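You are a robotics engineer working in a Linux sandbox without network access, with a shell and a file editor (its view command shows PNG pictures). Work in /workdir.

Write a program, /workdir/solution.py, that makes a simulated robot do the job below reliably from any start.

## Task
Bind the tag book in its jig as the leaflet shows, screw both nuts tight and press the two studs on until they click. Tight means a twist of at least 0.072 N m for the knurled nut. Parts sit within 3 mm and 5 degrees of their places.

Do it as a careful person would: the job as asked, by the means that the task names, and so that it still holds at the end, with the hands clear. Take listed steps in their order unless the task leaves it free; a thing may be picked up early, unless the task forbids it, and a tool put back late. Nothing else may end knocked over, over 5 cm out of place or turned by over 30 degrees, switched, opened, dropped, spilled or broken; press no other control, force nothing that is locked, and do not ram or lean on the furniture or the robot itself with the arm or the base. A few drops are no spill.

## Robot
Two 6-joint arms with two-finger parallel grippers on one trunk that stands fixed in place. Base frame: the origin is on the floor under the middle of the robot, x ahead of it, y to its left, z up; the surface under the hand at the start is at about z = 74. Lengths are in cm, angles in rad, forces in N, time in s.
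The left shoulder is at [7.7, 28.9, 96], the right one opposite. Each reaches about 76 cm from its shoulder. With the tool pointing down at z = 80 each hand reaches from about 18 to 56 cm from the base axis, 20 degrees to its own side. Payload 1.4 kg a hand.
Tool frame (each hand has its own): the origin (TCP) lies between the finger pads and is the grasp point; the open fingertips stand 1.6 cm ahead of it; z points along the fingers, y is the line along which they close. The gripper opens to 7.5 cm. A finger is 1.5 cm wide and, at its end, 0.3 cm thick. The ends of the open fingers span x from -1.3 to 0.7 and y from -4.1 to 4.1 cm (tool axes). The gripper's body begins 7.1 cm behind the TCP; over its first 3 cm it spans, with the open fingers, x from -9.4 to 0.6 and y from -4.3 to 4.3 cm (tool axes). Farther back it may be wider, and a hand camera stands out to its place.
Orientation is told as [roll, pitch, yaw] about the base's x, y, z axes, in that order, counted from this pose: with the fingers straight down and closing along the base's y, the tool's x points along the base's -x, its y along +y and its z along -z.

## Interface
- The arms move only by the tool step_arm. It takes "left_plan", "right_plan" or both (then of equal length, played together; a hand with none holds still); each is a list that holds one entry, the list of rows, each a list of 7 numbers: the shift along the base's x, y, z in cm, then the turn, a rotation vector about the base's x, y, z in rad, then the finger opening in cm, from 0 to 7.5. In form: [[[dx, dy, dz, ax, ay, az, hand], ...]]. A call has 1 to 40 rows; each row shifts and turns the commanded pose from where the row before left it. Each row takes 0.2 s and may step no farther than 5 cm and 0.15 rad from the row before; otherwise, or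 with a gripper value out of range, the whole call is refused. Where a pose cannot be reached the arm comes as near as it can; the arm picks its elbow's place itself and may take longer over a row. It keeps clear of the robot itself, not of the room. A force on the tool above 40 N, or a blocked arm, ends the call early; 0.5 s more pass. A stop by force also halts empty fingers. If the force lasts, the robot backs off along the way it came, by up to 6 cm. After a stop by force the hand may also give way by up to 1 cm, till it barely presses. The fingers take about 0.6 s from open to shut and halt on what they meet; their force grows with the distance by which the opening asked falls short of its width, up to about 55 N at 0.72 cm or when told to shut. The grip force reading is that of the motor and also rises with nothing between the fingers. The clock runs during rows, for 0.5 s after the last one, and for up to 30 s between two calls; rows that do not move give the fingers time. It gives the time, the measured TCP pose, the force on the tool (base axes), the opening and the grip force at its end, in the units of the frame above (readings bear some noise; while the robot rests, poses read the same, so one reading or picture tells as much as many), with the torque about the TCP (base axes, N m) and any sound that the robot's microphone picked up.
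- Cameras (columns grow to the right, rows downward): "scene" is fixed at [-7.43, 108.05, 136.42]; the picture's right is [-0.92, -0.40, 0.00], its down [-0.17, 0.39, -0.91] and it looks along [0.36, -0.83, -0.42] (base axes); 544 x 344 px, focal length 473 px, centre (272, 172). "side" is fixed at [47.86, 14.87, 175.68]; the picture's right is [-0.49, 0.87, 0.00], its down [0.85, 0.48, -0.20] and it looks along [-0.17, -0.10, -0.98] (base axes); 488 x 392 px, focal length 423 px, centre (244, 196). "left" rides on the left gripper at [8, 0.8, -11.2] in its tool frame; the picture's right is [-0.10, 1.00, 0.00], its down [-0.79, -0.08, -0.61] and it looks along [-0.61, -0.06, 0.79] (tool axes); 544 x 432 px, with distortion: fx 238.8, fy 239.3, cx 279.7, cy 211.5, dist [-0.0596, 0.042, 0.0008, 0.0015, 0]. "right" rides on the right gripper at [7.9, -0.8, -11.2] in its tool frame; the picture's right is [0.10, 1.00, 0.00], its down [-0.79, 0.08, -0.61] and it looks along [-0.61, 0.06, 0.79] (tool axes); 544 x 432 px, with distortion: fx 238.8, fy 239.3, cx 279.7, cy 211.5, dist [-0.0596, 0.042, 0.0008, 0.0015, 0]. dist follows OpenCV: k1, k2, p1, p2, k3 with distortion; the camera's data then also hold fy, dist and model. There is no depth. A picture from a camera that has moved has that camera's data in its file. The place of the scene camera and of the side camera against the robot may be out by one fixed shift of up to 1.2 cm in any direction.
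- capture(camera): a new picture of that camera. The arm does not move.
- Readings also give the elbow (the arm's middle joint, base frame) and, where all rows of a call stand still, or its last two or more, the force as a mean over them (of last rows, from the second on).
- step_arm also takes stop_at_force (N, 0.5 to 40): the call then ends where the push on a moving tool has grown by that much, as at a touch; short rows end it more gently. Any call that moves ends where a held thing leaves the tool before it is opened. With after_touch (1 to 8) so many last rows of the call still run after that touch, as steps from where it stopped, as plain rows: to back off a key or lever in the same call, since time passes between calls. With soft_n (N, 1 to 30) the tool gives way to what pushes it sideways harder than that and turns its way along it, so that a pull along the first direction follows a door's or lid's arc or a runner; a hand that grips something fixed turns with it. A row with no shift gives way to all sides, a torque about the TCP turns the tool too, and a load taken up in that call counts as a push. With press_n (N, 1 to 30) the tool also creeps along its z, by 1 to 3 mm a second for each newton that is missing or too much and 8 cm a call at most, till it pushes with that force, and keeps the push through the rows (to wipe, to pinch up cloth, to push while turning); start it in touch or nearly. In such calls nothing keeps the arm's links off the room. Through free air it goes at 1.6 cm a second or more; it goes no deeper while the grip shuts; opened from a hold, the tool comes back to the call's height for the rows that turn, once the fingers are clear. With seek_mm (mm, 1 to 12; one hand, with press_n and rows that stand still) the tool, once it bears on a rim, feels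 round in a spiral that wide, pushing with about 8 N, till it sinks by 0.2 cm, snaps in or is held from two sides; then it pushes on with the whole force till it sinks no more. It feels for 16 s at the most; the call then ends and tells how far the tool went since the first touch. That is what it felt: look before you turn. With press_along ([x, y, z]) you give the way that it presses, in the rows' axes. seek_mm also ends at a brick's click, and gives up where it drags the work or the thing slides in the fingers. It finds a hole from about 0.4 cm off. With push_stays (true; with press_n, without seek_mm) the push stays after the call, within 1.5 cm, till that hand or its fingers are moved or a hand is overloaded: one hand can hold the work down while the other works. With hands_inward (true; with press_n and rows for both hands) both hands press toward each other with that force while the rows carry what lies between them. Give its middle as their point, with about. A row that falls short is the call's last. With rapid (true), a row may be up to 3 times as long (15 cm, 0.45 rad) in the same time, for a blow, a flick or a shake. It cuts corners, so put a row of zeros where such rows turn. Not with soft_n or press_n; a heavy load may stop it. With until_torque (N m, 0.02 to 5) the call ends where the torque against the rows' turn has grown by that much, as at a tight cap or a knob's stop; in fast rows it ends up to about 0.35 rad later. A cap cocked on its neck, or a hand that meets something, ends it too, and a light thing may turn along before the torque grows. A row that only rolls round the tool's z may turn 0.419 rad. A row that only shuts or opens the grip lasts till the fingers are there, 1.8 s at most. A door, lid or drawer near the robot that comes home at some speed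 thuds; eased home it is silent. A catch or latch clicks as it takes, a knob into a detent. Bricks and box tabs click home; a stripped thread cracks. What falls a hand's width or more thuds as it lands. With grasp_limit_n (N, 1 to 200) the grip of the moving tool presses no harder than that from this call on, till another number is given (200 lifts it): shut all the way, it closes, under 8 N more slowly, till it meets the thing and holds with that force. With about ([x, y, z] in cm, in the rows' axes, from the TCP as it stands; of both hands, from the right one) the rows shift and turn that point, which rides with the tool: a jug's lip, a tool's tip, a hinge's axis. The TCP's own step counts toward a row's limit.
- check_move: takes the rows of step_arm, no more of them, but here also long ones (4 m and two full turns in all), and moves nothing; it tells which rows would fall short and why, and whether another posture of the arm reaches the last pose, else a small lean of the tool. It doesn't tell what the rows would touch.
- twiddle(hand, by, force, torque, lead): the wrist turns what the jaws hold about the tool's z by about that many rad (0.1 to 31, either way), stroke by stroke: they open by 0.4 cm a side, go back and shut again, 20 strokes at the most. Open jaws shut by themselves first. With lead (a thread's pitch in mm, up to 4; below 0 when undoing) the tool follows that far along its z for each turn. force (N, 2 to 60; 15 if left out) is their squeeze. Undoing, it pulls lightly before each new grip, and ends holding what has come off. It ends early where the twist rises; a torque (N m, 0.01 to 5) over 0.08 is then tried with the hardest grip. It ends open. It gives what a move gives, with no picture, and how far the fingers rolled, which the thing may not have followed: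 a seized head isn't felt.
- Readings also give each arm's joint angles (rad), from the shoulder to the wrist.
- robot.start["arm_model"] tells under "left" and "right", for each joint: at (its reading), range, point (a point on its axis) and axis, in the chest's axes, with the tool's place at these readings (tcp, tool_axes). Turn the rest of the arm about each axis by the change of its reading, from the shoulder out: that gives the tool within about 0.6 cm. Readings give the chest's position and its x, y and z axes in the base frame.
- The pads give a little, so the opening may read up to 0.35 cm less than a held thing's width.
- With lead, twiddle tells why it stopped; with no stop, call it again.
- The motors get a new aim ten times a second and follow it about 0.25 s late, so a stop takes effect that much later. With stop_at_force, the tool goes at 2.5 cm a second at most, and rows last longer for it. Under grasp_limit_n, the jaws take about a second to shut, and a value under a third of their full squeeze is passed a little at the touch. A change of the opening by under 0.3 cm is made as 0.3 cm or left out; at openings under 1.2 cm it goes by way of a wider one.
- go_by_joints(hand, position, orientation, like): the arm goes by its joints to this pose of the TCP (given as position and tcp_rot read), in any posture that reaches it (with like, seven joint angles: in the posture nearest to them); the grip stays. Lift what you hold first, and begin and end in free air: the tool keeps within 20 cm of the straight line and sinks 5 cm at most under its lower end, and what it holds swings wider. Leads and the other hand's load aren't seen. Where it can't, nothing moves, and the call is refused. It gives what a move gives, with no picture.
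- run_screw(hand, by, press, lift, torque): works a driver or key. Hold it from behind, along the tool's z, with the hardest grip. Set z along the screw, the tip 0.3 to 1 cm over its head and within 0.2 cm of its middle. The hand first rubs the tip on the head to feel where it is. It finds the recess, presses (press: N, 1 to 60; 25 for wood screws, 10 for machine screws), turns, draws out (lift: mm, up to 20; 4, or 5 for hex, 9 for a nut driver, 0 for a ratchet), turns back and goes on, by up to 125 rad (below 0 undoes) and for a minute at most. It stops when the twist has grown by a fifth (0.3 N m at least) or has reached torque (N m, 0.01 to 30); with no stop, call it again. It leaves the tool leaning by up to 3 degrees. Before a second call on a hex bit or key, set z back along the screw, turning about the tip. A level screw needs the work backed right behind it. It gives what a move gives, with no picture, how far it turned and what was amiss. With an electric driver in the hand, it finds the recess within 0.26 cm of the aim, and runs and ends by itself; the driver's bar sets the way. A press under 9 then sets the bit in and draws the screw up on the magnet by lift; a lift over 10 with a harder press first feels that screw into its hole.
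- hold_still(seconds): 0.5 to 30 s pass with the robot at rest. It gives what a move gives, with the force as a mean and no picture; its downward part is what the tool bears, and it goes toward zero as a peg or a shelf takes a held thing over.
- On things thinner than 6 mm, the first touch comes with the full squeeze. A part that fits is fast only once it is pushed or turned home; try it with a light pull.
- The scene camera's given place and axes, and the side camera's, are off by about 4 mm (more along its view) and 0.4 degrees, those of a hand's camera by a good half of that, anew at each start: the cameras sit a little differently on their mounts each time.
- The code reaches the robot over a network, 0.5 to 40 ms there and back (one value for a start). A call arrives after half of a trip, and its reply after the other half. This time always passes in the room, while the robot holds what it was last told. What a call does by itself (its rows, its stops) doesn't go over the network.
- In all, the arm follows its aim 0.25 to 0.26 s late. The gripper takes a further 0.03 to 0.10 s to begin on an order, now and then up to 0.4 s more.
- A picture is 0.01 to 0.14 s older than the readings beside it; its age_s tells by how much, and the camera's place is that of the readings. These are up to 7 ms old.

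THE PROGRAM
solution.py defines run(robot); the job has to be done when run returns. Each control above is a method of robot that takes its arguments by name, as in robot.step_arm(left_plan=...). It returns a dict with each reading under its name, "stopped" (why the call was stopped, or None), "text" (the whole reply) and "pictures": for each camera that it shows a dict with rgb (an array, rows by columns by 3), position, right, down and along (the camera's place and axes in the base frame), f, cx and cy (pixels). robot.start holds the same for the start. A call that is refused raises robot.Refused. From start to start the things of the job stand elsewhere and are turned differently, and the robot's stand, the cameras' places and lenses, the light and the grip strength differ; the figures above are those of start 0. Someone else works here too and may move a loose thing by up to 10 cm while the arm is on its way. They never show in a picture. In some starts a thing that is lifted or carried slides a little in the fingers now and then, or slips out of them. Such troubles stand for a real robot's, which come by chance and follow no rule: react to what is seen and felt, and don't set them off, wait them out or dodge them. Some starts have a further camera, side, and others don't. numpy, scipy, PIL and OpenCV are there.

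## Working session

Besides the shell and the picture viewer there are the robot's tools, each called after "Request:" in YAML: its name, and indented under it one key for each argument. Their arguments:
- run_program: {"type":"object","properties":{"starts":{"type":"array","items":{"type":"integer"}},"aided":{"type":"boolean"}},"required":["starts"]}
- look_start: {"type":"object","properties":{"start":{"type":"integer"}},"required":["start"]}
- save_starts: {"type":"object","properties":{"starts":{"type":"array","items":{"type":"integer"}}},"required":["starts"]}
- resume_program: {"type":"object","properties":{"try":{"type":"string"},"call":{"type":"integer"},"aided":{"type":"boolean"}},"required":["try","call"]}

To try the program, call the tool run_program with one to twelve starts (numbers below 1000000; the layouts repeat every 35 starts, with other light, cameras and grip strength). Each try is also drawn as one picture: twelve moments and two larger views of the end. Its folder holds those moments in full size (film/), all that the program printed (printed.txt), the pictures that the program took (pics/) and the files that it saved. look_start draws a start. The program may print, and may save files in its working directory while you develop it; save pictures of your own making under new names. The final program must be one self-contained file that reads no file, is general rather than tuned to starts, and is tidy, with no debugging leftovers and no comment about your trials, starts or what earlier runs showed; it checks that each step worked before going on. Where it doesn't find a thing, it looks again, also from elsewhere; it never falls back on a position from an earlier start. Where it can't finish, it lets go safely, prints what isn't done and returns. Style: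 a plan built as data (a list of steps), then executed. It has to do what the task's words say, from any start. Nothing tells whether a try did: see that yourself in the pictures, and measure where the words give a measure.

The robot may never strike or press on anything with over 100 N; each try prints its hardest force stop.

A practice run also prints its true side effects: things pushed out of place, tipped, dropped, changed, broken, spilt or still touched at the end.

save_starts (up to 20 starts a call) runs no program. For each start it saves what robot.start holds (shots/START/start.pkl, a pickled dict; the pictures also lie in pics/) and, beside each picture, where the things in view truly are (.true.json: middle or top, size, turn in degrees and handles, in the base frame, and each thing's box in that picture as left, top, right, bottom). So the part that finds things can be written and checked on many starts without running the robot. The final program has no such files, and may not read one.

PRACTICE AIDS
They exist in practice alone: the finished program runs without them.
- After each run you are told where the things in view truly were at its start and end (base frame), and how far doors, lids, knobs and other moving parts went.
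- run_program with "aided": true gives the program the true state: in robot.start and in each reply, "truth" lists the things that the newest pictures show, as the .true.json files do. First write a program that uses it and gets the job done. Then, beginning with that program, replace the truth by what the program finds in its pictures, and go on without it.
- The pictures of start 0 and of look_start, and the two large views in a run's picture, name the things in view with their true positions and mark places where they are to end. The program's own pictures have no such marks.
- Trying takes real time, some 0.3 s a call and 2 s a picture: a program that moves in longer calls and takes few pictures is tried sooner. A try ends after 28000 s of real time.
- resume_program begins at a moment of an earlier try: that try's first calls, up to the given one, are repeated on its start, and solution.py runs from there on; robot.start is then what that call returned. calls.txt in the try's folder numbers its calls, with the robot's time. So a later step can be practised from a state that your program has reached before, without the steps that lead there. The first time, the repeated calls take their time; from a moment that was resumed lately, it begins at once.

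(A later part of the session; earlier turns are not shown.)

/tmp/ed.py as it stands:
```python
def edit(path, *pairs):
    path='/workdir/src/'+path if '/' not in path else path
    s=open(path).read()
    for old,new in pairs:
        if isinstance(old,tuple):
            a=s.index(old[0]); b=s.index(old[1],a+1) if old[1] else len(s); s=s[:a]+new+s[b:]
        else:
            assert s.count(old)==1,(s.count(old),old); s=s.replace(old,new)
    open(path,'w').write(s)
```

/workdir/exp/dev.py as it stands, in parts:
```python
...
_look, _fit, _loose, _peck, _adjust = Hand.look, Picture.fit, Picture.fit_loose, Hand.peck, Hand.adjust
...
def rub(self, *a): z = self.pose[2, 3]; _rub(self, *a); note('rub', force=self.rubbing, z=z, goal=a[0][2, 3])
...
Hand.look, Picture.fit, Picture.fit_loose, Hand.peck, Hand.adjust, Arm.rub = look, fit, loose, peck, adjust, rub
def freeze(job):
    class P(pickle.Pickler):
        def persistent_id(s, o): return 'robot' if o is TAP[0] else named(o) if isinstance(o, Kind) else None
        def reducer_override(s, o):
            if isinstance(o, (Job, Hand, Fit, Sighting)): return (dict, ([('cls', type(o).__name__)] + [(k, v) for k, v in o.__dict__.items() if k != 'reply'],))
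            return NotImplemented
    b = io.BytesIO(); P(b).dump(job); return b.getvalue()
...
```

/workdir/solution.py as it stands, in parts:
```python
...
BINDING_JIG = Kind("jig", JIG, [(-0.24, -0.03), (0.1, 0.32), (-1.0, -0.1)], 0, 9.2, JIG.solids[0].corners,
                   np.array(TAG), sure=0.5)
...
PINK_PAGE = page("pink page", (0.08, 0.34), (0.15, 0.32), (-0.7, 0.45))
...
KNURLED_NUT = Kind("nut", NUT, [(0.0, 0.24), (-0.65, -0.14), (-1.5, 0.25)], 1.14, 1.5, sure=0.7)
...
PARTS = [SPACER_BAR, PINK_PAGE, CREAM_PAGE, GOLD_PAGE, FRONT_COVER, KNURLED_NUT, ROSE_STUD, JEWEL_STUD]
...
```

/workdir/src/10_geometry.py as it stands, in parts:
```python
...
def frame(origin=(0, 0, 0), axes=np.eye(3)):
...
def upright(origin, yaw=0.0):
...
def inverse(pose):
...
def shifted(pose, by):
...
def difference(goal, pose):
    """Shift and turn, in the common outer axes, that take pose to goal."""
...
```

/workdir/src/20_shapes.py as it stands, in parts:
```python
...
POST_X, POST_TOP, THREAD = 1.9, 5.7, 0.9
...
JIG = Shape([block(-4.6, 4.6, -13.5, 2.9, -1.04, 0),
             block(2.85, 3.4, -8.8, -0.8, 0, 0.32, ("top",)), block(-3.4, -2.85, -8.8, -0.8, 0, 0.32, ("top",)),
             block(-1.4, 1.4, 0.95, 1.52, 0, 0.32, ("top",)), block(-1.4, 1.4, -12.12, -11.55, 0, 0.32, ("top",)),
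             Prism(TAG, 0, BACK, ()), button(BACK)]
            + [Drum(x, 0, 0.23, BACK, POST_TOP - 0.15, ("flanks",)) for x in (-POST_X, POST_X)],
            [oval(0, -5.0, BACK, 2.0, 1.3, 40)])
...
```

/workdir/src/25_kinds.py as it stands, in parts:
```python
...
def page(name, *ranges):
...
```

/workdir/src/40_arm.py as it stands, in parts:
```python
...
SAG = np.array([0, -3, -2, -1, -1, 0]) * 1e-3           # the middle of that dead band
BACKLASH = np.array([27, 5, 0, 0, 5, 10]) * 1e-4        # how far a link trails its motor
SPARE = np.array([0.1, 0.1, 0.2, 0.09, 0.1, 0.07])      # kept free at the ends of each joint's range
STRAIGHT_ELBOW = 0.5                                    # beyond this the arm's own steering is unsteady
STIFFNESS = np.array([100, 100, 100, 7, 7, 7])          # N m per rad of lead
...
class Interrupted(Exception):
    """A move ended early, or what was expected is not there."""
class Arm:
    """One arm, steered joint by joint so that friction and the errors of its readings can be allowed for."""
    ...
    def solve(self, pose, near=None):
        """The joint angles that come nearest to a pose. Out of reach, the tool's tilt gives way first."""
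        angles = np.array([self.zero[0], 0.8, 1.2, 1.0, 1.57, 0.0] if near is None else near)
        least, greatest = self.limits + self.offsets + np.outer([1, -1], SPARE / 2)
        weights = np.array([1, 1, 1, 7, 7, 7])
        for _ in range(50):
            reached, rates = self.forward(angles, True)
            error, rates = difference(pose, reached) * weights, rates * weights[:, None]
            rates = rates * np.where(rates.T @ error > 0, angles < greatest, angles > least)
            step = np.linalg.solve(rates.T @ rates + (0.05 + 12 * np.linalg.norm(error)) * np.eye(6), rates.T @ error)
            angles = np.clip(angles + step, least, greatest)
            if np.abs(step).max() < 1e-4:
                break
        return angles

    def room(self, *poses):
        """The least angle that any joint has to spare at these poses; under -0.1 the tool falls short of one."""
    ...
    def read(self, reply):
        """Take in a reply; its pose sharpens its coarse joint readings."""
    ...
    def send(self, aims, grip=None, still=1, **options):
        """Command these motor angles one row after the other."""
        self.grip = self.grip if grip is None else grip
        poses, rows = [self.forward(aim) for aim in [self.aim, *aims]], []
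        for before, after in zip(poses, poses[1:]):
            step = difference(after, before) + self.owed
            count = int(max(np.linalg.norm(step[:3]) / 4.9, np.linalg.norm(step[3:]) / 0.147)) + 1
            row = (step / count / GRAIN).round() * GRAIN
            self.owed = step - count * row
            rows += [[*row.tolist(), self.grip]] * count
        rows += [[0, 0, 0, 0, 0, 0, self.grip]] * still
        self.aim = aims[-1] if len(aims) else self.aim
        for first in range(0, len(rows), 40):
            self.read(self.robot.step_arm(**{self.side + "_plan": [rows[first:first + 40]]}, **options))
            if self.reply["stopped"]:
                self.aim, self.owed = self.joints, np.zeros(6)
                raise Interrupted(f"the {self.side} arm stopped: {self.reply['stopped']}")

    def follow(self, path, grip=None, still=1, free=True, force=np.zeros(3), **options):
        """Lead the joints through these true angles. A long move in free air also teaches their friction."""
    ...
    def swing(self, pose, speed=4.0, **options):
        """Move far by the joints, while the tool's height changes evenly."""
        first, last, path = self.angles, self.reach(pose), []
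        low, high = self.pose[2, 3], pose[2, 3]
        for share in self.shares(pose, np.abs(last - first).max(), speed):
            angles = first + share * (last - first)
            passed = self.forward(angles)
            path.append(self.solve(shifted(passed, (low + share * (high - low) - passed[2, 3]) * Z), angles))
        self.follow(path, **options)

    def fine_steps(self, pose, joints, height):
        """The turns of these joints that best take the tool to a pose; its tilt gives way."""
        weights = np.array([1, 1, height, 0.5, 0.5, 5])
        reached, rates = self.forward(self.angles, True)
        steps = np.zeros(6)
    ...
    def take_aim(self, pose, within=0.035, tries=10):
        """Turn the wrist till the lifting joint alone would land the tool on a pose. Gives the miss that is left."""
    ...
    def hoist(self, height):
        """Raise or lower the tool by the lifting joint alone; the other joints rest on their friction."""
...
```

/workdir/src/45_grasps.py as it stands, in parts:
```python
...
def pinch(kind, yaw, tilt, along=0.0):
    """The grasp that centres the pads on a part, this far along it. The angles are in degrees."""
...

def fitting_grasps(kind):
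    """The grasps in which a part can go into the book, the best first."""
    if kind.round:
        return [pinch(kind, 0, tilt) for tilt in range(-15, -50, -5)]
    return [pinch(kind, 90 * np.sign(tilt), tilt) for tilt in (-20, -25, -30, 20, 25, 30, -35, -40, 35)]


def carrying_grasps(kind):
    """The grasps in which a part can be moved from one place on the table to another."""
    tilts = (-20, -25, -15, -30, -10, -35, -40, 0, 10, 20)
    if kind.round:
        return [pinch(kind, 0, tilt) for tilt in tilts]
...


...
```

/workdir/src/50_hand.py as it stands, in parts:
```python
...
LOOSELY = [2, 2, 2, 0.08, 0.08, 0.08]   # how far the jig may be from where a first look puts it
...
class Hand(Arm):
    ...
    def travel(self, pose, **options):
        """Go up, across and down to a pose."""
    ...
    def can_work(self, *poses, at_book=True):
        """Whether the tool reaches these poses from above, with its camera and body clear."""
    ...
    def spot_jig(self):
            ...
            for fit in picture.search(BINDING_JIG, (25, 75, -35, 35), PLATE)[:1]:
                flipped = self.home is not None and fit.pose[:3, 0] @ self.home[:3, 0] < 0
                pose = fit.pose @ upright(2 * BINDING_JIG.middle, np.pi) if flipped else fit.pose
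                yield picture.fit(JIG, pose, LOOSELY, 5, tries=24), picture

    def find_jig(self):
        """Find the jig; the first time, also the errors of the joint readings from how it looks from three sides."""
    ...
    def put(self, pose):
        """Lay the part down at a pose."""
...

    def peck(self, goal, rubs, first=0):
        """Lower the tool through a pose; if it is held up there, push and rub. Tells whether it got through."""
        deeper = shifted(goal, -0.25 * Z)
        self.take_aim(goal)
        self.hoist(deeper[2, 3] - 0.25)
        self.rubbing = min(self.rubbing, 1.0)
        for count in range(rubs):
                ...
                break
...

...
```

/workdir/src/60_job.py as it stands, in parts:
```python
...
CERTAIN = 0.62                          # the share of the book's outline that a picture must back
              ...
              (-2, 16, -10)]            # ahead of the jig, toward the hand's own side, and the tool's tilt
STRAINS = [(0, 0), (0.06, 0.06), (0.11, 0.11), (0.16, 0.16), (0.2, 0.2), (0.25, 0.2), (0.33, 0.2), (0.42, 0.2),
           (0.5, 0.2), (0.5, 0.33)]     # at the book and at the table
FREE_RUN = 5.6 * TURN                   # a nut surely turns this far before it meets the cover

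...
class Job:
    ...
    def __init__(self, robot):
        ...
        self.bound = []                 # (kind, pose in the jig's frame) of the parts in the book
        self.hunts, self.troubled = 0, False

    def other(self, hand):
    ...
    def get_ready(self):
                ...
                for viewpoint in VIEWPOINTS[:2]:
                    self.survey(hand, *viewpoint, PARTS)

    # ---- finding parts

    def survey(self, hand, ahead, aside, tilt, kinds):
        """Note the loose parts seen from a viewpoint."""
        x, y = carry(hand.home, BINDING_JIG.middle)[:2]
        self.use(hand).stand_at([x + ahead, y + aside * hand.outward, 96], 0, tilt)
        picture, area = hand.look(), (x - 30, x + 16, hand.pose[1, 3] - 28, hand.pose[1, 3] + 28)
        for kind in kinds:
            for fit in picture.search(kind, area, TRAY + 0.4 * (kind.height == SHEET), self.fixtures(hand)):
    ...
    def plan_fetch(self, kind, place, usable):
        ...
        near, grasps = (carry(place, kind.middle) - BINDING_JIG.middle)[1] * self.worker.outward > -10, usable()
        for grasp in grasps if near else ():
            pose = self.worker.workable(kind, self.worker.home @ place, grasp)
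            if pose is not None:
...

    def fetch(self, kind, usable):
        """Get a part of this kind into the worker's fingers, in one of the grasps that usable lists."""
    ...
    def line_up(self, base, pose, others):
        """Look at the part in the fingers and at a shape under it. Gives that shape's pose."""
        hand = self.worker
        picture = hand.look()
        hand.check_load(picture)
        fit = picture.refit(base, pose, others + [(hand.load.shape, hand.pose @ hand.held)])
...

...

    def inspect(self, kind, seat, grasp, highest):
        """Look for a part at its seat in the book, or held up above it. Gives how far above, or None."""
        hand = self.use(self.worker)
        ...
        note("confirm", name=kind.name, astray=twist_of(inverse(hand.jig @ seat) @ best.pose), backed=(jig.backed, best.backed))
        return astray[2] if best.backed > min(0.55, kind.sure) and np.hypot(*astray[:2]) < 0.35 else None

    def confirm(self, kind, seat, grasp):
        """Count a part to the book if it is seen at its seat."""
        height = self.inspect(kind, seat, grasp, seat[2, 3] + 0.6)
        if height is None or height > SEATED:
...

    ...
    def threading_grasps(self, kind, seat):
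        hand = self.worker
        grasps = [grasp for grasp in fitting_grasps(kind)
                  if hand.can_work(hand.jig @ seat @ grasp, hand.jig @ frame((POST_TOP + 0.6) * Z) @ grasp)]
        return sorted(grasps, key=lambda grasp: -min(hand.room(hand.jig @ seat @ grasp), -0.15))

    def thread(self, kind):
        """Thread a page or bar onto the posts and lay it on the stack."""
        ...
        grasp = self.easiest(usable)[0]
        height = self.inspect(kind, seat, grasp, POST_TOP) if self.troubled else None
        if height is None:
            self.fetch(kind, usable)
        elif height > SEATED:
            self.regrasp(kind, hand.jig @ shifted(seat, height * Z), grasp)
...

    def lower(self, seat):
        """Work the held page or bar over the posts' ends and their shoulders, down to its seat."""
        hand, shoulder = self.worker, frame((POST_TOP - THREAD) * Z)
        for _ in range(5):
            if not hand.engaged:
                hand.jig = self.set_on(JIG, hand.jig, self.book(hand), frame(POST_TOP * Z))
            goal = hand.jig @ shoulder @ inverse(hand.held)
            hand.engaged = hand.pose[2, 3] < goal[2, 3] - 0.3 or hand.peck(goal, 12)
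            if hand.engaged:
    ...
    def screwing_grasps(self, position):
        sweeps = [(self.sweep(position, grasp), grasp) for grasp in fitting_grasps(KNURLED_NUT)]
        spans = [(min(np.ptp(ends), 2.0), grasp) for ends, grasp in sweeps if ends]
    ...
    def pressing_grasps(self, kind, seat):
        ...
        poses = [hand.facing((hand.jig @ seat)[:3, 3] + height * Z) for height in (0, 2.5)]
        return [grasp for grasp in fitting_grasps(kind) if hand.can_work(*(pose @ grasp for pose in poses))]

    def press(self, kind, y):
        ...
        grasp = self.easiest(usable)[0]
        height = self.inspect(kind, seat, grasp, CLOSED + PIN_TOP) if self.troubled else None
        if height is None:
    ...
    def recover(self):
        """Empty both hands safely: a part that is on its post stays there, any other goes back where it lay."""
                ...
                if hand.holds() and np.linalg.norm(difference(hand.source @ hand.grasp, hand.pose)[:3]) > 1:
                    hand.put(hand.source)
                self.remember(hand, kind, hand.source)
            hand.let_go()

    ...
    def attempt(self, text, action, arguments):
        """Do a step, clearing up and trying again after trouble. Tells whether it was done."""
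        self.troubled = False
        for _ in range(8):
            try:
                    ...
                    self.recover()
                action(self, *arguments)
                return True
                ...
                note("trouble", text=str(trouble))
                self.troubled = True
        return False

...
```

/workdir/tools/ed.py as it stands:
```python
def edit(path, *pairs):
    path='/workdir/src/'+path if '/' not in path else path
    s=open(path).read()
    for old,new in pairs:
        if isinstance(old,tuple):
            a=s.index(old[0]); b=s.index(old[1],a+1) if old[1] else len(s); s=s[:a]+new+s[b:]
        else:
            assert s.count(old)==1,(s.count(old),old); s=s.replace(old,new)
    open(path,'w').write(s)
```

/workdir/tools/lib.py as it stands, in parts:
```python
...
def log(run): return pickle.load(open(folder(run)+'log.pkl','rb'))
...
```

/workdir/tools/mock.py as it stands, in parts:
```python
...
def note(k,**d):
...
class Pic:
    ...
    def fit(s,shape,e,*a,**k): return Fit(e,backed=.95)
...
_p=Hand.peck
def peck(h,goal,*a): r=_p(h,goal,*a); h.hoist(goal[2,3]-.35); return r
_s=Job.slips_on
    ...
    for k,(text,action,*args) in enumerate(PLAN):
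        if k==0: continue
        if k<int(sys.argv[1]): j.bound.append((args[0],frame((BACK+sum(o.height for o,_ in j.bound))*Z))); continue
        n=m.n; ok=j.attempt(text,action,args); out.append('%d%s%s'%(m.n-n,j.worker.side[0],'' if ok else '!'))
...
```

```bash
cd /workdir/tools && cat > q7.py <<'E'
from lib import *
import collections
R=collections.defaultdict(list)
for d in sorted(glob.glob('/workdir/runs/03[457]*')):
    run=os.path.basename(d).replace('_start',':'); L=log(run)
    if run in('037:195','037:204','035:169'): continue
    for e in L:
        if e['kind']=='confirm' and e['backed'][1]: R[e['name']].append((e['backed'][1],e['astray'][2]*10,np.hypot(*e['astray'][:2])*10,e['backed'][0]))
for k,v in R.items(): v=np.array(v); print(k,len(v),'backed',np.sort(v[:,0])[:4].round(2),'z',np.percentile(v[:,1],[0,50,95,100]).round(1),'xy',v[:,2].max().round(1),'jig',np.sort(v[:,3])[:3].round(2))
E
python3 q7.py; python3 ev.py 037:204 26 141 | cut -c1-150 | head -90
```

```text
spacer bar 122 backed [0.66 0.67 0.68 0.69] z [-1.   0.5  1.4  6.9] xy 1.3 jig [0.8  0.82 0.83]
pink page 31 backed [0.87 0.9  0.9  0.91] z [1.2 1.7 2.5 2.6] xy 2.0 jig [0.92 0.92 0.93]
cream page 29 backed [0.83 0.83 0.84 0.85] z [1.3 1.7 3.2 3.4] xy 2.0 jig [0.86 0.86 0.89]
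gold page 29 backed [0.77 0.81 0.81 0.82] z [0.5 1.4 2.3 2.5] xy 2.0 jig [0.85 0.9  0.9 ]
front cover 29 backed [0.8  0.86 0.87 0.87] z [0.6 1.3 2.  2.2] xy 1.9 jig [0.94 0.94 0.94]
nut 58 backed [0.85 0.85 0.87 0.89] z [-0.5  0.2  0.8  1.2] xy 3.0 jig [0.9  0.91 0.91]
rose stud 29 backed [0.52 0.56 0.62 0.62] z [-0.1  0.7  1.7  2.2] xy 0.8 jig [0.84 0.88 0.91]
jewel stud 29 backed [0.83 0.84 0.84 0.86] z [0.7 1.3 2.6 3.1] xy 2.0 jig [0.8  0.85 0.86]
== 26 thread the first spacer bar
  31 fit_loose spacer bar 0.99/99 1.00 [55.57, -40.1, 74.38] [-3, 3, 1, 3, 8, -2]
  37 take_hold SPACER 0.99/99  [55.6, -40.12, 74.44] [0, 0, 1, -2, 1, -5]
  40 check_load SPACER 0.96/82  [55.42, -40.09, 83.59] [0, 0, 0, -15, 0, 1]
  51 fit_loose spacer bar 0.79/62 1.00 [44.65, -4.17, 74.1] [-3, -1, 1, 5, -4, -5]
  56 take_hold SPACER 0.76/59  [44.53, -4.17, 74.28] [-1, 0, 2, 0, -1, 4]
  59 check_load SPACER 0.78/50  [44.63, -4.14, 83.42] [0, 0, -2, -9, 1, -1]
  61 check_load SPACER 0.71/32  [57.22, 2.81, 81.9] [-1, 0, -1, -5, 1, -9]
  61 line_up JIG 0.17/58  [58.31, 2.97, 75.31] [4, 5, -1, 7, 4, -12]
  61 line_up JIG 0.29/120  [60.04, 1.44, 75.82] [21, -11, 4, 67, -12, -29]
  61 TROUBLE the book is not where it was
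  74 inspect JIG 0.18/73  [58.1, 2.84, 75.55] [2, 4, 1, -2, 6, -10]
  74 inspect JIG 0.21/78  [56.56, 3.07, 75.3] [-14, 6, -1, 24, -2, -9]
  77 spot_jig JIG 0.91/473  [57.72, 2.68, 75.63] [0, 0, 0, 1, 0, 0]
  77 TROUBLE the jig is not where it was
  83 inspect JIG 0.95/375  [58.53, 2.33, 75.38] [8, -4, -3, 2, 2, -3]
  83 inspect SPACER 0.48/28  [58.53, 2.51, 75.77] [0, 2, 0, -52, 2, -2]
  83 inspect SPACER 0.54/32  [58.53, 2.5, 76.24] [0, 2, 2, -49, 0, -1]
  83 inspect SPACER 0.55/32  [58.53, 2.51, 76.48] [0, 2, 1, -51, 0, 2]
  83 inspect SPACER 0.51/30  [58.55, 2.5, 77.03] [0, 2, 4, -46, -2, -3]
  83 inspect SPACER 0.53/31  [58.54, 2.49, 77.1] [0, 2, 1, -48, 1, -4]
  83 inspect SPACER 0.53/31  [58.53, 2.49, 77.16] [0, 2, -1, -49, 4, -4]
  83 inspect SPACER 0.48/30  [58.55, 2.49, 77.79] [0, 2, 2, -47, 0, 4]
  83 inspect SPACER 0.49/31  [58.54, 2.49, 77.88] [0, 2, 0, -46, 3, 5]
  83 inspect SPACER 0.45/29  [58.52, 2.48, 78.04] [0, 2, -1, -45, 3, -1]
  83 inspect SPACER 0.44/28  [58.55, 2.48, 78.6] [0, 2, 1, -43, 1, 3]
  83 inspect SPACER 0.44/27  [58.55, 2.46, 78.87] [0, 1, 1, -40, 0, -3]
  83 inspect SPACER 0.40/26  [58.56, 2.48, 79.16] [0, 2, 1, -44, 2, -2]
  83 inspect SPACER 0.40/26  [58.56, 2.48, 79.52] [0, 2, 1, -42, 1, -4]
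  83 inspect SPACER 0.46/36  [58.58, 2.47, 80.3] [0, 2, 6, -44, -5, 1]
  83 inspect SPACER 0.45/35  [58.57, 2.47, 80.39] [0, 2, 4, -40, -2, -2]
  83 inspect SPACER 0.44/34  [58.56, 2.47, 80.44] [0, 2, 2, -38, 1, -2]
  83 inspect SPACER 0.44/34  [58.49, 2.47, 80.69] [-1, 2, 1, -40, -6, -6]
  83 inspect SPACER 0.44/34  [58.47, 2.47, 80.74] [-1, 2, -1, -39, -3, -5]
  83 CONFIRM spacer bar [  0.1   1.8   4.6 -49.4   0.4  -0.5] [0.95, 0.54]
  86 fit_loose spacer bar 0.67/52 1.00 [44.69, -4.13, 73.93] [1, 1, -3, 4, 15, 12]
  91 take_hold SPACER 0.77/60  [44.52, -4.16, 74.19] [-2, -1, 3, 0, 0, -6]
  94 check_load SPACER 0.80/51  [44.63, -4.11, 83.32] [0, 0, -2, -4, 0, 2]
  96 check_load SPACER 0.77/50  [58.32, 2.45, 82.49] [-1, 0, -1, -5, 0, -1]
  96 line_up JIG 0.16/55  [58.77, 2.84, 75.46] [2, 5, 1, 3, 5, -10]
  96 line_up JIG 0.24/89  [57.27, 3.02, 76.2] [-13, 7, 8, -11, 15, 10]
  96 TROUBLE the book is not where it was
  109 inspect JIG 0.16/74  [58.92, 2.09, 75.39] [4, -2, 0, -5, -8, 21]
  109 inspect JIG 0.24/105  [59.44, 1.3, 76.22] [9, -10, 8, 62, -43, -30]
  112 spot_jig JIG 0.91/471  [57.72, 2.7, 75.67] [0, 0, 0, 1, 0, 0]
  112 TROUBLE the jig is not where it was
  118 inspect JIG 0.95/352  [57.81, 2.52, 74.66] [1, -2, -10, 12, 21, -7]
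  118 inspect SPACER 0.57/33  [57.81, 2.7, 75.05] [0, 2, 0, -51, 1, 3]
  118 inspect SPACER 0.47/27  [57.82, 2.69, 75.4] [0, 2, 0, -51, 0, 5]
  118 inspect SPACER 0.44/26  [57.85, 2.68, 75.89] [0, 2, 2, -47, 0, 4]
  118 inspect SPACER 0.48/29  [57.87, 2.68, 76.24] [0, 2, 3, -48, 0, 8]
  118 inspect SPACER 0.47/28  [57.86, 2.67, 76.35] [0, 2, 1, -49, 2, 8]
  118 inspect SPACER 0.47/28  [57.86, 2.67, 76.47] [0, 2, -1, -49, 4, 8]
  118 inspect SPACER 0.47/30  [57.89, 2.66, 77.09] [0, 2, 2, -44, 1, 4]
  118 inspect SPACER 0.42/26  [57.89, 2.62, 77.22] [0, 1, 1, -36, 3, -2]
  118 inspect SPACER 0.30/18  [57.91, 2.59, 77.58] [0, 1, 1, -28, 3, -16]
  118 inspect SPACER 0.48/30  [57.94, 2.64, 78.16] [1, 2, 4, -42, 1, -5]
  118 inspect SPACER 0.48/30  [57.94, 2.64, 78.24] [1, 2, 2, -42, 4, -4]
  118 inspect SPACER 0.46/29  [57.94, 2.64, 78.36] [1, 2, 0, -44, 5, -2]
  118 inspect SPACER 0.41/26  [57.96, 2.63, 78.72] [1, 2, 1, -44, 5, -4]
  118 inspect SPACER 0.46/30  [57.99, 2.62, 79.21] [1, 2, 2, -41, 4, 1]
  118 inspect SPACER 0.45/35  [58.0, 2.61, 79.54] [1, 2, 3, -40, 5, 2]
  118 inspect SPACER 0.47/37  [58.02, 2.61, 79.91] [1, 2, 3, -43, 3, 2]
  118 inspect SPACER 0.49/38  [58.02, 2.61, 79.96] [1, 2, 1, -43, 6, 4]
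  118 inspect SPACER 0.47/37  [58.01, 2.61, 80.0] [1, 2, -2, -42, 9, 4]
  118 CONFIRM spacer bar [ -0.1   1.8  -0.1 -51.1   0.9   2.9] [0.95, 0.57]
  119 inspect JIG 0.40/149  [57.77, 2.35, 73.99] [0, -2, -7, -1, 19, -4]
  119 inspect JIG 0.98/401  [58.87, 2.2, 75.75] [10, -3, 11, -12, -25, 0]
  119 inspect SPACER 0.34/20  [58.87, 2.35, 76.29] [0, 1, 1, -41, 0, 0]
  119 inspect SPACER 0.36/21  [58.87, 2.35, 76.55] [0, 1, 1, -40, -1, -3]
  119 inspect SPACER 0.38/22  [58.87, 2.36, 76.85] [0, 2, 1, -44, 0, 4]
  119 CONFIRM spacer bar [  0.    1.6   7.  -44.3  -0.4   3.9] [0.98, 0.38]
  119 TROUBLE the spacer bar does not sit where it should
  124 inspect JIG 0.94/433  [58.91, 2.22, 75.48] [0, 0, -3, -1, 9, 0]
  124 inspect SPACER 0.49/29  [58.83, 2.38, 76.1] [-1, 2, 2, -46, -7, 13]
  124 inspect SPACER 0.51/31  [58.83, 2.39, 76.41] [-1, 2, 2, -47, -8, 15]
  124 inspect SPACER 0.46/28  [58.83, 2.39, 76.64] [-1, 2, 2, -47, -8, 14]
  124 inspect SPACER 0.43/26  [58.84, 2.36, 76.99] [-1, 1, 2, -40, -7, 9]
  124 inspect SPACER 0.38/23  [58.82, 2.36, 77.09] [-1, 1, 0, -41, -6, 8]
  124 inspect SPACER 0.35/22  [58.82, 2.36, 77.27] [-1, 1, -1, -40, -5, 6]
  124 inspect SPACER 0.37/23  [58.82, 2.37, 77.73] [-1, 2, 1, -42, -7, 9]
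  124 inspect SPACER 0.32/20  [58.84, 2.35, 78.05] [-1, 1, 1, -38, -6, 4]
  124 inspect SPACER 0.25/16  [58.85, 2.32, 78.34] [-1, 1, 1, -28, -6, -11]
  124 inspect SPACER 0.26/17  [58.84, 2.32, 78.63] [-1, 1, 1, -29, -6, -10]
  124 inspect SPACER 0.38/25  [58.84, 2.37, 78.93] [-1, 1, 1, -42, -6, 10]
  124 inspect SPACER 0.45/29  [58.87, 2.36, 79.97] [-1, 1, 8, -37, -15, 7]
  124 inspect SPACER 0.45/30  [58.86, 2.36, 80.03] [-1, 1, 6, -36, -13, 7]
  124 inspect SPACER 0.44/29  [58.85, 2.36, 80.08] [-1, 1, 3, -36, -11, 7]
  124 inspect SPACER 0.41/30  [58.95, 2.36, 80.33] [0, 1, 3, -37, -4, 9]
  124 inspect SPACER 0.37/29  [58.86, 2.35, 80.62] [-1, 1, 2, -34, -10, 3]
```

```bash
cd /workdir/tools && python3 - <<'E'
from ed import edit
edit('40_arm.py',
 ('SPARE = np.array([0.1, 0.1, 0.2, 0.09, 0.1, 0.07])      # kept free at the ends of each joint\'s range\n',
  'SPARE = np.array([0.1, 0.14, 0.2, 0.1, 0.1, 0.1])       # kept free at the ends of each joint\'s range\nEND_STOP = 0.035                                        # the arm takes no aim nearer to those ends than this\n'),
 ('''        self.grip = self.grip if grip is None else grip
        poses, rows =''','''        self.grip = self.grip if grip is None else grip
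        aims = [np.clip(aim, self.limits[0] + END_STOP, self.limits[1] - END_STOP) for aim in aims]
        poses, rows ='''),
 ('self.aim = aims[-1] if len(aims) else self.aim','self.aim = aims[-1] if aims else self.aim'),
 ('''        self.follow(path, **options)

    def fine_steps''','''        self.follow(path, **options)
        if np.abs(self.aim - self.joints).max() > 0.09:
            self.aim = self.joints + SAG
            raise Interrupted(f"the {self.side} arm has not followed its aim")

    def fine_steps'''))
edit('45_grasps.py',
 (('def fitting_grasps(kind):','def carrying_grasps'),'''def fitting_grasps(kind, outward):
    """The grasps in which a part can go into the book, the best first. The wrist leans toward its own side, so
    the right hand has to keep its camera up off the page."""
    if kind.round:
        return [pinch(kind, 0, tilt) for tilt in range(-15, -50, -5)]
    tilts = (-20, -25, -30, 20, 25, 30, -35, -40, 35) if outward > 0 else (20, 25, 30)
    return [pinch(kind, 90 * np.sign(tilt) * outward, tilt) for tilt in tilts]


'''))
edit('50_hand.py',
 ('''                flipped = self.home is not None and fit.pose[:3, 0] @ self.home[:3, 0] < 0
                pose = fit.pose @ upright(2 * BINDING_JIG.middle, np.pi) if flipped else fit.pose
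                yield picture.fit(JIG, pose, LOOSELY, 5, tries=24), picture
''','''                flipped = self.home is not None and fit.pose[:3, 0] @ self.home[:3, 0] < 0
                pose = fit.pose @ upright(2 * BINDING_JIG.middle, np.pi) if flipped else fit.pose
                if self.home is None or np.linalg.norm(difference(pose, self.home)[:3]) < 12:
                    yield picture.fit(JIG, pose, LOOSELY, 5, tries=24), picture
'''),
 ('''    def peck(self, goal, rubs, first=0):
        """Lower the tool through a pose; if it is held up there, push and rub. Tells whether it got through."""
        deeper = shifted(goal, -0.25 * Z)
        self.take_aim(goal)
        self.hoist(deeper[2, 3] - 0.25)
''','''    def peck(self, goal, rubs, first=0, depth=0.25):
        """Lower the tool through a pose; if it is held up there, push and rub. Tells whether it got so deep."""
        deeper = shifted(goal, -depth * Z)
        self.take_aim(goal)
        self.hoist(goal[2, 3] - 0.5)
'''))
edit('60_job.py',
 (('STRAINS = [','FREE_RUN'),'''STRAINS = [(book, table) for book in (0, 0.06, 0.11, 0.16, 0.2, 0.25, 0.33, 0.5)
           for table in (0, 0.06, 0.11, 0.2) if table <= book] + [(0.5, 0.33)]
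'''),
 ('''        self.hunts, self.troubled = 0, False
''','''        self.hunts = 0
        self.begun = False              # whether this step's part may have been left in the book
'''),
 ('''                    self.survey(hand, *viewpoint, PARTS)
''','''                    self.survey(hand, *viewpoint, PARTS)
        if self.ease(self.helper) > self.ease(self.worker) + 0.03:
            self.worker, self.helper = self.helper, self.worker

    @staticmethod
    def ease(hand):
        """How well a hand reaches the posts with a page; all is alike where it does not fall short."""
        poses = [hand.jig @ frame(POST_TOP * Z) @ grasp for grasp in fitting_grasps(PINK_PAGE, hand.outward)]
        return min(max(map(hand.room, poses)), -0.14)
'''),
 ('''        for grasp in grasps if near else ():
''','''        if not grasps:
            return None
        for grasp in grasps if near else ():
'''),
 ('''        hand = self.worker
        goal = pose @ place @ inverse(hand.held)
        hand.travel(''','''        hand, self.begun = self.worker, True
        goal = pose @ place @ inverse(hand.held)
        hand.travel('''),
 ('''    def inspect(self, kind, seat, grasp, highest):
''','''    def inspect(self, kind, seat, grasp, highest, sure=CERTAIN):
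'''),
 ('best.backed > min(0.55, kind.sure)','best.backed > min(sure, kind.sure)'),
 ('height = self.inspect(kind, seat, grasp, seat[2, 3] + 0.6)','height = self.inspect(kind, seat, grasp, seat[2, 3] + 0.6, sure=0.52)'),
 (('        grasps = [grasp for grasp in fitting_grasps(kind)\n','    def thread(self'),'''        rooms = [(hand.room(hand.jig @ seat @ grasp, hand.jig @ frame((POST_TOP + 0.6) * Z) @ grasp), grasp)
                 for grasp in fitting_grasps(kind, hand.outward)]
        return [grasp for room, grasp in sorted(rooms, key=lambda pair: -min(pair[0], -0.15)) if room > -hand.book_strain]

'''),
 ('POST_TOP) if self.troubled else None\n        if height is None:\n            self.fetch(kind, usable)\n        elif','POST_TOP) if self.begun else None\n        if height is None:\n            self.fetch(kind, usable)\n        elif'),
 ('hand.engaged = hand.pose[2, 3] < goal[2, 3] - 0.3 or hand.peck(goal, 12)','hand.engaged = hand.pose[2, 3] < goal[2, 3] - 0.3 or hand.peck(goal, 12, depth=depth)'),
 ('''        hand, shoulder = self.worker, frame((POST_TOP - THREAD) * Z)
''','''        hand, shoulder = self.worker, frame((POST_TOP - THREAD) * Z)
        depth = min(0.25, (shoulder - seat)[2, 3] / 2)
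'''),
 ('for grasp in fitting_grasps(KNURLED_NUT)]','for grasp in fitting_grasps(KNURLED_NUT, self.worker.outward)]'),
 ('POST_TOP) if self.troubled else None','POST_TOP) if self.begun else None'),
 ('''        return [grasp for grasp in fitting_grasps(kind) if hand.can_work(*(pose @ grasp for pose in poses))]''',
  '''        return [grasp for grasp in fitting_grasps(kind, hand.outward)
                if hand.can_work(*(pose @ grasp for pose in poses))]'''),
 ('PIN_TOP) if self.troubled else None','PIN_TOP) if self.begun else None'),
 ('''                    hand.put(hand.source)
''','''                    hand.put(hand.source)
                    self.begun = False
'''),
 (('        self.troubled = False\n        for _ in range(8):','                action(self'),'''        self.begun = False
        for count in range(8):
            try:
                if count:
                    self.recover()
'''),
 ('''                self.troubled = True
''',''))
s=open('../exp/dev.py').read()
s=s.replace("def peck(self, goal, rubs, first=0):\n    n = self.robot.n; ok = _peck(self, goal, rubs, first)","def peck(self, goal, rubs, first=0, **k):\n    n = self.robot.n; ok = _peck(self, goal, rubs, first, **k)")
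s=s.replace("def freeze(job):","_swing = Arm.swing\ndef swing(self, *a, **k): _swing(self, *a, **k); note('lag', lag=self.aim - self.joints)\nArm.swing = swing\ndef freeze(job):")
open('../exp/dev.py','w').write(s)
s=open('mock.py').read()
s=s.replace("def peck(h,goal,*a): r=_p(h,goal,*a)","def peck(h,goal,*a,**k): r=_p(h,goal,*a,**k)").replace("        if k==0: continue\n","        if k==0: j.get_ready(); print('ease %.2f %.2f'%(j.ease(j.worker),j.ease(j.helper)),j.worker.side); continue\n")
open('mock.py','w').write(s)
E
grep -n "troubled" ../src/*.py; (python3 n25.py 037:195 037:204 035:143 > /tmp/a.txt 2>&1 & python3 n25.py 034:122 037:179 035:142 034:39 > /tmp/b.txt 2>&1; wait); cat /tmp/a.txt /tmp/b.txt
```

```text
ease -0.14 -0.26 left
spac:r s0.20,0.00 t-20 y-86 r0.13 >-12,-7 | spac:l s0.20,0.00 t30 y77 r0.11 | pink:l s0.16,0.06 t35 y90 r-0.05 | spac:l s0.20,0.00 t30 y-94 r0.09 | crea:r s0.20,0.00 t-20 y90 r0.39 >-12,-11 | crea:l s0.20,0.00 t30 y77 r0.15 | spac:l s0.20,0.00 t30 y91 r0.52 | gold:l s0.16,0.00 t35 y89 r0.59 | spac:r s0.20,0.00 t-20 y89 r0.14 >-12,-7 | spac:l s0.20,0.00 t30 y77 r0.11 | fron:r s0.20,0.00 t-20 y90 r0.12 >-12,-11 | fron:l s0.20,0.00 t30 y77 r0.15 | nut:l s0.00,0.00 t-40 y-13 r0.66 | nut:r s0.00,0.00 t-25 y4 r0.18 >33,-7 | nut:l s0.00,0.00 t-35 y-43 r0.92 | rose:l s0.00,0.00 t-25 y-6 r0.09 >-43,-7 | rose:r s0.00,0.00 t-30 y33 r0.99 | jewe:r s0.00,0.00 t-25 y-3 r0.13 | 037:195 ['47l', '26l', '28l', '47l', '26l', '26l', '47l', '46l', '223l', '221l', '50r', '30r', '6r'] rows 5001 cpu 26
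ease -0.15 -0.34 right
spac:r s0.20,0.00 t30 y89 r0.28 | pink:l s0.16,0.11 t-40 y-83 r-0.08 >12,-6 | pink:r s0.16,0.00 t30 y-78 r0.18 | spac:r s0.20,0.00 t30 y82 r0.58 | crea:r s0.16,0.00 t30 y-96 r0.45 | spac:l s0.20,0.20 t-20 y-87 r-0.15 >-180,-6 | spac:r s0.20,0.00 t30 y-90 r0.07 | gold:l s0.16,0.00 t-20 y-83 r0.56 >12,-6 | gold:r s0.16,0.00 t30 y-78 r0.18 | spac:l s0.20,0.00 t-20 y99 r0.08 >-180,-6 | spac:r s0.20,0.00 t30 y-90 r0.07 | fron:r s0.16,0.00 t30 y-96 r0.27 | nut:l s0.00,0.00 t-40 y-14 r0.24 >-41,-6 | nut:r s0.00,0.00 t-40 y33 r0.77 | nut:r s0.00,0.00 t-40 y3 r0.73 | rose:l s0.00,0.00 t-35 y-7 r0.18 >-41,-6 | rose:r s0.00,0.00 t-30 y33 r0.98 | jewe:r s0.00,0.00 t-25 y-3 r0.22 | 037:204 ['29r', '48r', '29r', '27r', '48r', '48r', '49r', '26r', '297r', '187r', '52r', '30r', '6r'] rows 5304 cpu 11
ease -0.14 -0.15 left
spac:r s0.16,0.00 t-20 y-85 r0.27 >-12,-6 | spac:l s0.16,0.00 t30 y77 r0.03 | pink:l s0.06,0.00 t35 y95 r0.20 | spac:r s0.16,0.00 t-20 y89 r0.12 >-12,-6 | spac:l s0.16,0.00 t30 y77 r0.03 | crea:r s0.16,0.00 t-20 y90 r0.38 >-12,-10 | crea:l s0.16,0.00 t30 y77 r0.07 | spac:l s0.16,0.00 t-20 y91 r0.20 >167,-6 | spac:l s0.16,0.00 t30 y77 r0.03 | gold:l s0.16,0.00 t30 y95 r0.49 | spac:l s0.16,0.00 t30 y97 r0.61 | fron:r s0.16,0.00 t-20 y90 r0.26 >-12,-10 | fron:l s0.16,0.00 t30 y77 r0.07 | nut:l s0.00,0.00 t-40 y-12 r0.61 | nut:r s0.00,0.00 t-25 y5 r0.30 >33,-6 | nut:l s0.00,0.00 t-40 y-43 r1.05 | rose:l s0.00,0.00 t-25 y-5 r0.09 >-43,-6 | rose:r s0.00,0.00 t-30 y33 r0.96 | jewe:r s0.00,0.00 t-25 y-2 r0.26 | 035:143 ['46l', '26l', '46l', '46l', '44l', '26l', '26l', '46l', '210l', '221l', '50r', '30r', '6r'] rows 5035 cpu 31
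ease -0.14 -0.14 left
spac:r s0.00,0.00 t-20 y98 r0.08 >-11,-6 | spac:l s0.00,0.00 t30 y78 r0.02 | pink:l s0.00,0.00 t30 y94 r0.46 | spac:l s0.00,0.00 t30 y90 r0.25 | While trying to thread the cream page: no cream page is to be seen
   trouble {'text': 'no cream page is to be seen'}
While trying to thread the cream page: no cream page is to be seen
   trouble {'text': 'no cream page is to be seen'}
While trying to thread the cream page: no cream page is to be seen
   trouble {'text': 'no cream page is to be seen'}
While trying to thread the cream page: no cream page is to be seen
   trouble {'text': 'no cream page is to be seen'}
While trying to thread the cream page: no cream page is to be seen
   trouble {'text': 'no cream page is to be seen'}
While trying to thread the cream page: no cream page is to be seen
   trouble {'text': 'no cream page is to be seen'}
While trying to thread the cream page: no cream page is to be seen
   trouble {'text': 'no cream page is to be seen'}
While trying to thread the cream page: no cream page is to be seen
   trouble {'text': 'no cream page is to be seen'}
034:122 ['46l', '26l', '26l', '602l!'] rows 3496 cpu 14
ease -0.14 -0.59 left
spac:r s0.16,0.00 t-20 y-94 r0.26 >-11,-6 | spac:l s0.16,0.00 t30 y78 r0.10 | pink:l s0.16,0.00 t-20 y-89 r0.17 >-12,-10 | pink:l s0.16,0.00 t30 y78 r0.14 | spac:r s0.16,0.00 t-20 y92 r0.18 >-11,-6 | spac:l s0.16,0.00 t30 y78 r0.10 | crea:r s0.16,0.00 t-20 y87 r0.69 >-11,-10 | crea:l s0.16,0.00 t30 y78 r0.14 | spac:l s0.16,0.00 t30 y-93 r0.20 | gold:l s0.06,0.00 t35 y91 r0.47 | spac:l s0.16,0.00 t30 y93 r0.40 | fron:r s0.16,0.00 t-20 y87 r0.20 >-11,-10 | fron:l s0.16,0.00 t30 y78 r0.14 | nut:l s0.00,0.00 t-40 y-8 r0.70 | nut:r s0.00,0.00 t-25 y12 r0.07 >38,-6 | nut:l s0.00,0.00 t-35 y-38 r1.05 | rose:l s0.00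,0.00 t-30 y-1 r0.37 | jewe:r s0.00,0.00 t-30 y5 r0.41 | 037:179 ['47l', '43l', '47l', '46l', '28l', '26l', '26l', '46l', '174l', '187l', '30l', '32r', '6r'] rows 4749 cpu 25
ease -0.14 -0.45 left
spac:l s0.16,0.00 t30 y-91 r0.16 | pink:l s0.16,0.00 t-20 y-87 r0.15 >-13,-10 | pink:l s0.16,0.00 t30 y77 r0.20 | spac:l s0.16,0.00 t30 y95 r0.44 | crea:r s0.16,0.00 t-20 y84 r0.66 >-12,-11 | crea:l s0.16,0.00 t30 y77 r0.20 | spac:r s0.16,0.00 t-20 y-97 r0.29 >-12,-7 | spac:l s0.16,0.00 t30 y77 r0.16 | gold:l s0.16,0.00 t30 y93 r0.54 | spac:r s0.16,0.00 t-20 y-91 r0.41 >-12,-7 | spac:l s0.16,0.00 t30 y77 r0.16 | fron:r s0.16,0.00 t-20 y84 r0.34 >-12,-11 | fron:l s0.16,0.00 t30 y77 r0.20 | nut:l s0.00,0.00 t-40 y-7 r0.69 | nut:r s0.00,0.00 t-25 y10 r0.23 >38,-7 | nut:l s0.00,0.00 t-35 y-38 r1.06 | rose:l s0.00,0.00 t-35 y0 r0.54 | jewe:r s0.00,0.00 t-30 y4 r0.53 | 035:142 ['27l', '44l', '26l', '46l', '47l', '26l', '46l', '45l', '209l', '187l', '30l', '32r', '6r'] rows 4933 cpu 13
ease -0.14 -0.58 left
spac:r s0.16,0.00 t-20 y-94 r0.26 >-12,-6 | spac:l s0.16,0.00 t30 y78 r0.10 | pink:l s0.16,0.00 t-20 y-90 r0.20 >-12,-11 | pink:l s0.16,0.00 t30 y78 r0.14 | spac:l s0.16,0.00 t30 y-93 r0.22 | crea:r s0.16,0.00 t-20 y87 r0.68 >-12,-10 | crea:l s0.16,0.00 t30 y78 r0.14 | spac:l s0.16,0.00 t30 y93 r0.42 | gold:l s0.16,0.00 t30 y90 r0.55 | spac:r s0.16,0.00 t-20 y92 r0.21 >-12,-6 | spac:l s0.16,0.00 t30 y78 r0.10 | fron:r s0.16,0.00 t-20 y87 r0.23 >-12,-10 | fron:l s0.16,0.00 t30 y78 r0.14 | nut:l s0.00,0.00 t-40 y-8 r0.71 | nut:r s0.00,0.00 t-25 y12 r0.07 >38,-6 | nut:l s0.00,0.00 t-35 y-38 r1.04 | rose:l s0.00,0.00 t-30 y-1 r0.38 | jewe:r s0.00,0.00 t-30 y5 r0.42 | 034:39 ['46l', '45l', '28l', '46l', '26l', '26l', '47l', '46l', '173l', '187l', '30l', '32r', '6r'] rows 4754 cpu 28
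```

```bash
cd /workdir/tools && python3 - <<'E'
from ed import edit
edit('45_grasps.py',('-35, -40, 35) if','-35, -40) if'))
edit('40_arm.py',('weights = np.array([1, 1, 1, 7, 7, 7])','weights = np.array([1, 1, 1, 7, 7, 16])'))
E
(python3 n25.py 037:195 037:204 > /tmp/a.txt 2>&1 & python3 n25.py 035:143 037:201 037:182 > /tmp/b.txt 2>&1; wait); cat /tmp/a.txt /tmp/b.txt; python3 q6.py 037:195 037:204 | grep -E "left|right|90 30"; cd .. && ./build.sh "MOST=1500"
```

```text
ease -0.19 -0.27 left
spac:r s0.25,0.00 t-20 y-86 r0.13 >-12,-7 | spac:l s0.25,0.00 t30 y77 r0.11 | pink:l s0.25,0.00 t30 y90 r0.02 | spac:l s0.25,0.00 t30 y-94 r0.09 | crea:r s0.25,0.00 t-20 y90 r0.39 >-12,-11 | crea:l s0.25,0.00 t30 y77 r0.15 | spac:l s0.25,0.00 t30 y91 r0.52 | gold:l s0.25,0.00 t30 y89 r0.61 | spac:r s0.25,0.00 t-20 y89 r0.14 >-12,-7 | spac:l s0.25,0.00 t30 y77 r0.11 | fron:r s0.25,0.00 t-20 y90 r0.12 >-12,-11 | fron:l s0.25,0.00 t30 y77 r0.15 | nut:l s0.00,0.00 t-40 y-13 r0.66 | nut:r s0.00,0.00 t-25 y4 r0.18 >33,-7 | nut:l s0.00,0.00 t-35 y-43 r0.92 | rose:l s0.00,0.00 t-25 y-6 r0.09 >-43,-7 | rose:r s0.00,0.00 t-30 y33 r0.99 | jewe:r s0.00,0.00 t-25 y-3 r0.13 | 037:195 ['46l', '26l', '28l', '46l', '26l', '26l', '46l', '45l', '210l', '221l', '50r', '30r', '6r'] rows 4909 cpu 17
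ease -0.17 -0.46 right
spac:r s0.20,0.00 t30 y89 r0.28 | pink:l s0.20,0.11 t-40 y-83 r-0.08 >12,-6 | pink:r s0.20,0.00 t30 y-78 r0.18 | spac:r s0.20,0.00 t30 y82 r0.58 | crea:r s0.20,0.00 t30 y-96 r0.45 | spac:l s0.20,0.20 t-20 y-87 r-0.15 >-180,-6 | spac:r s0.20,0.00 t30 y-90 r0.07 | gold:l s0.20,0.00 t-20 y-83 r0.56 >12,-6 | gold:r s0.20,0.00 t30 y-78 r0.18 | spac:l s0.20,0.00 t-20 y99 r0.08 >-180,-6 | spac:r s0.20,0.00 t30 y-90 r0.07 | fron:r s0.20,0.00 t30 y-96 r0.27 | nut:l s0.00,0.00 t-40 y-14 r0.24 >-41,-6 | nut:r s0.00,0.00 t-40 y33 r0.77 | nut:r s0.00,0.00 t-40 y3 r0.73 | rose:l s0.00,0.00 t-35 y-7 r0.18 >-41,-6 | rose:r s0.00,0.00 t-30 y33 r0.98 | jewe:r s0.00,0.00 t-25 y-3 r0.22 | 037:204 ['29r', '47r', '29r', '26r', '47r', '47r', '48r', '25r', '286r', '187r', '52r', '30r', '6r'] rows 5213 cpu 10
ease -0.14 -0.17 left
spac:r s0.16,0.00 t-20 y-85 r0.27 >-12,-6 | spac:l s0.16,0.00 t30 y77 r0.03 | pink:l s0.16,0.00 t30 y95 r0.23 | spac:r s0.16,0.00 t-20 y89 r0.12 >-12,-6 | spac:l s0.16,0.00 t30 y77 r0.03 | crea:r s0.16,0.00 t-20 y90 r0.38 >-12,-10 | crea:l s0.16,0.00 t30 y77 r0.07 | spac:l s0.16,0.00 t-20 y91 r0.20 >167,-6 | spac:l s0.16,0.00 t30 y77 r0.03 | gold:l s0.16,0.00 t30 y95 r0.49 | spac:l s0.16,0.00 t30 y97 r0.61 | fron:r s0.16,0.00 t-20 y90 r0.26 >-12,-10 | fron:l s0.16,0.00 t30 y77 r0.07 | nut:l s0.00,0.00 t-40 y-12 r0.61 | nut:r s0.00,0.00 t-25 y5 r0.30 >33,-6 | nut:l s0.00,0.00 t-40 y-43 r1.05 | rose:l s0.00,0.00 t-25 y-5 r0.09 >-43,-6 | rose:r s0.00,0.00 t-30 y33 r0.96 | jewe:r s0.00,0.00 t-25 y-2 r0.26 | 035:143 ['46l', '26l', '46l', '46l', '44l', '26l', '26l', '46l', '210l', '221l', '50r', '30r', '6r'] rows 5031 cpu 12
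ease -0.14 -0.90 left
spac:r s0.00,0.00 t-20 y96 r0.18 >0,-6 | spac:l s0.00,0.00 t-20 y-89 r0.84 | pink:l s0.00,0.00 t-20 y-88 r0.21 | spac:r s0.00,0.00 t-20 y91 r0.26 >0,-6 | spac:l s0.00,0.00 t-20 y-89 r0.84 | crea:r s0.00,0.00 t-20 y92 r0.63 >0,-6 | crea:l s0.00,0.00 t-20 y-89 r0.70 | spac:l s0.00,0.00 t-20 y87 r0.70 | gold:l s0.00,0.00 t-20 y-89 r0.15 | spac:l s0.00,0.00 t-20 y-86 r0.03 | fron:r s0.00,0.00 t-20 y92 r0.57 >0,-6 | fron:l s0.00,0.00 t-20 y-89 r0.70 | nut:l s0.00,0.00 t-20 y-5 r0.79 | nut:r s0.00,0.00 t-20 y18 r0.80 >52,-6 | nut:l s0.00,0.00 t-15 y-42 r0.87 | rose:l s0.00,0.00 t-20 y3 r0.76 | jewe:r s0.00,0.00 t-20 y10 r0.86 >52,-6 | jewe:l s0.00,0.00 t-15 y-42 r0.87 | 037:201 ['47l', '26l', '48l', '48l', '27l', '27l', '27l', '46l', '119l', '135l', '25l', '51l', '6l'] rows 4334 cpu 8
ease -0.14 -0.43 left
spac:r s0.00,0.00 t-20 y91 r0.21 >-0,-7 | spac:l s0.00,0.00 t-30 y-90 r0.84 | pink:l s0.00,0.00 t-30 y-88 r0.41 | spac:l s0.00,0.00 t-30 y88 r0.34 | crea:r s0.00,0.00 t-20 y86 r0.60 >-0,-6 | crea:l s0.00,0.00 t-30 y-90 r1.02 | spac:l s0.00,0.00 t-30 y-86 r0.30 | gold:l s0.00,0.00 t-30 y-89 r0.42 | spac:r s0.00,0.00 t-20 y-95 r0.39 >-0,-7 | spac:l s0.00,0.00 t-30 y-90 r0.84 | fron:r s0.00,0.00 t-20 y86 r0.57 >-0,-6 | fron:l s0.00,0.00 t-30 y-90 r1.02 | nut:l s0.00,0.00 t-40 y-16 r0.83 | nut:r s0.00,0.00 t-20 y7 r0.60 >37,-7 | nut:l s0.00,0.00 t-25 y-46 r0.87 | rose:l s0.00,0.00 t-20 y-9 r0.22 >-46,-7 | rose:r s0.00,0.00 t-15 y37 r1.06 | jewe:r s0.00,0.00 t-15 y-0 r0.45 | 037:182 ['48l', '28l', '29l', '47l', '27l', '26l', '48l', '45l', '151l', '203l', '49r', '30r', '6r'] rows 4721 cpu 8
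037:195 left [[-2.58, -1.54, 0.5, -1.54, 0.03, -2.06], [3.02, 2.06, 3.05, 1.54, 3.11, 2.06]] [  1.   8.  -5. -25.  16.  66.] [57.3   1.28]
   90 30 [0.31 1.37 0.6  1.   1.06 1.86] [ 1. -0.  0.  7. 22. -4.] [0.31 1.26 0.6  1.09 1.06 1.86] [ 1. -0.  0. 15. 38. -6.] True
037:195 right [[-2.58, -1.54, 0.5, -1.54, 0.03, -2.06], [3.02, 2.06, 3.05, 1.54, 3.11, 2.06]] [  5.   5.  -6. -38.  64. -40.] [57.15  0.81]
   -90 30 [0.33 1.38 0.6  0.95 1.02 2.  ] [  1.   0.   0. -17.  48.   8.] [0.33 1.27 0.6  1.05 1.01 2.01] [  2.   0.   0. -27.  62.  10.] False
037:204 left [[-2.58, -1.54, 0.5, -1.54, 0.03, -2.06], [3.02, 2.06, 3.05, 1.54, 3.11, 2.06]] [   3.   24.   -3. -136.    4.  -22.] [57.95  2.49]
   90 30 [0.3  1.39 0.6  0.96 1.07 1.97] [  3.  -1.  -0.  39. 119. -20.] [0.3  1.27 0.6  1.06 1.06 1.97] [  3.  -1.   0.  51. 127. -21.] True
037:204 right [[-2.58, -1.54, 0.5, -1.54, 0.03, -2.06], [3.02, 2.06, 3.05, 1.54, 3.11, 2.06]] [ -1.  -3.  12.   0. -22.  52.] [57.23  1.73]
   -90 30 [0.37 1.37 0.6  0.94 1.11 1.94] [ 0.  0.  0. -5. 12.  2.] [0.37 1.26 0.6  1.04 1.11 1.94] [  1.   0.   0. -14.  29.   5.] False
1712 solution.py
```

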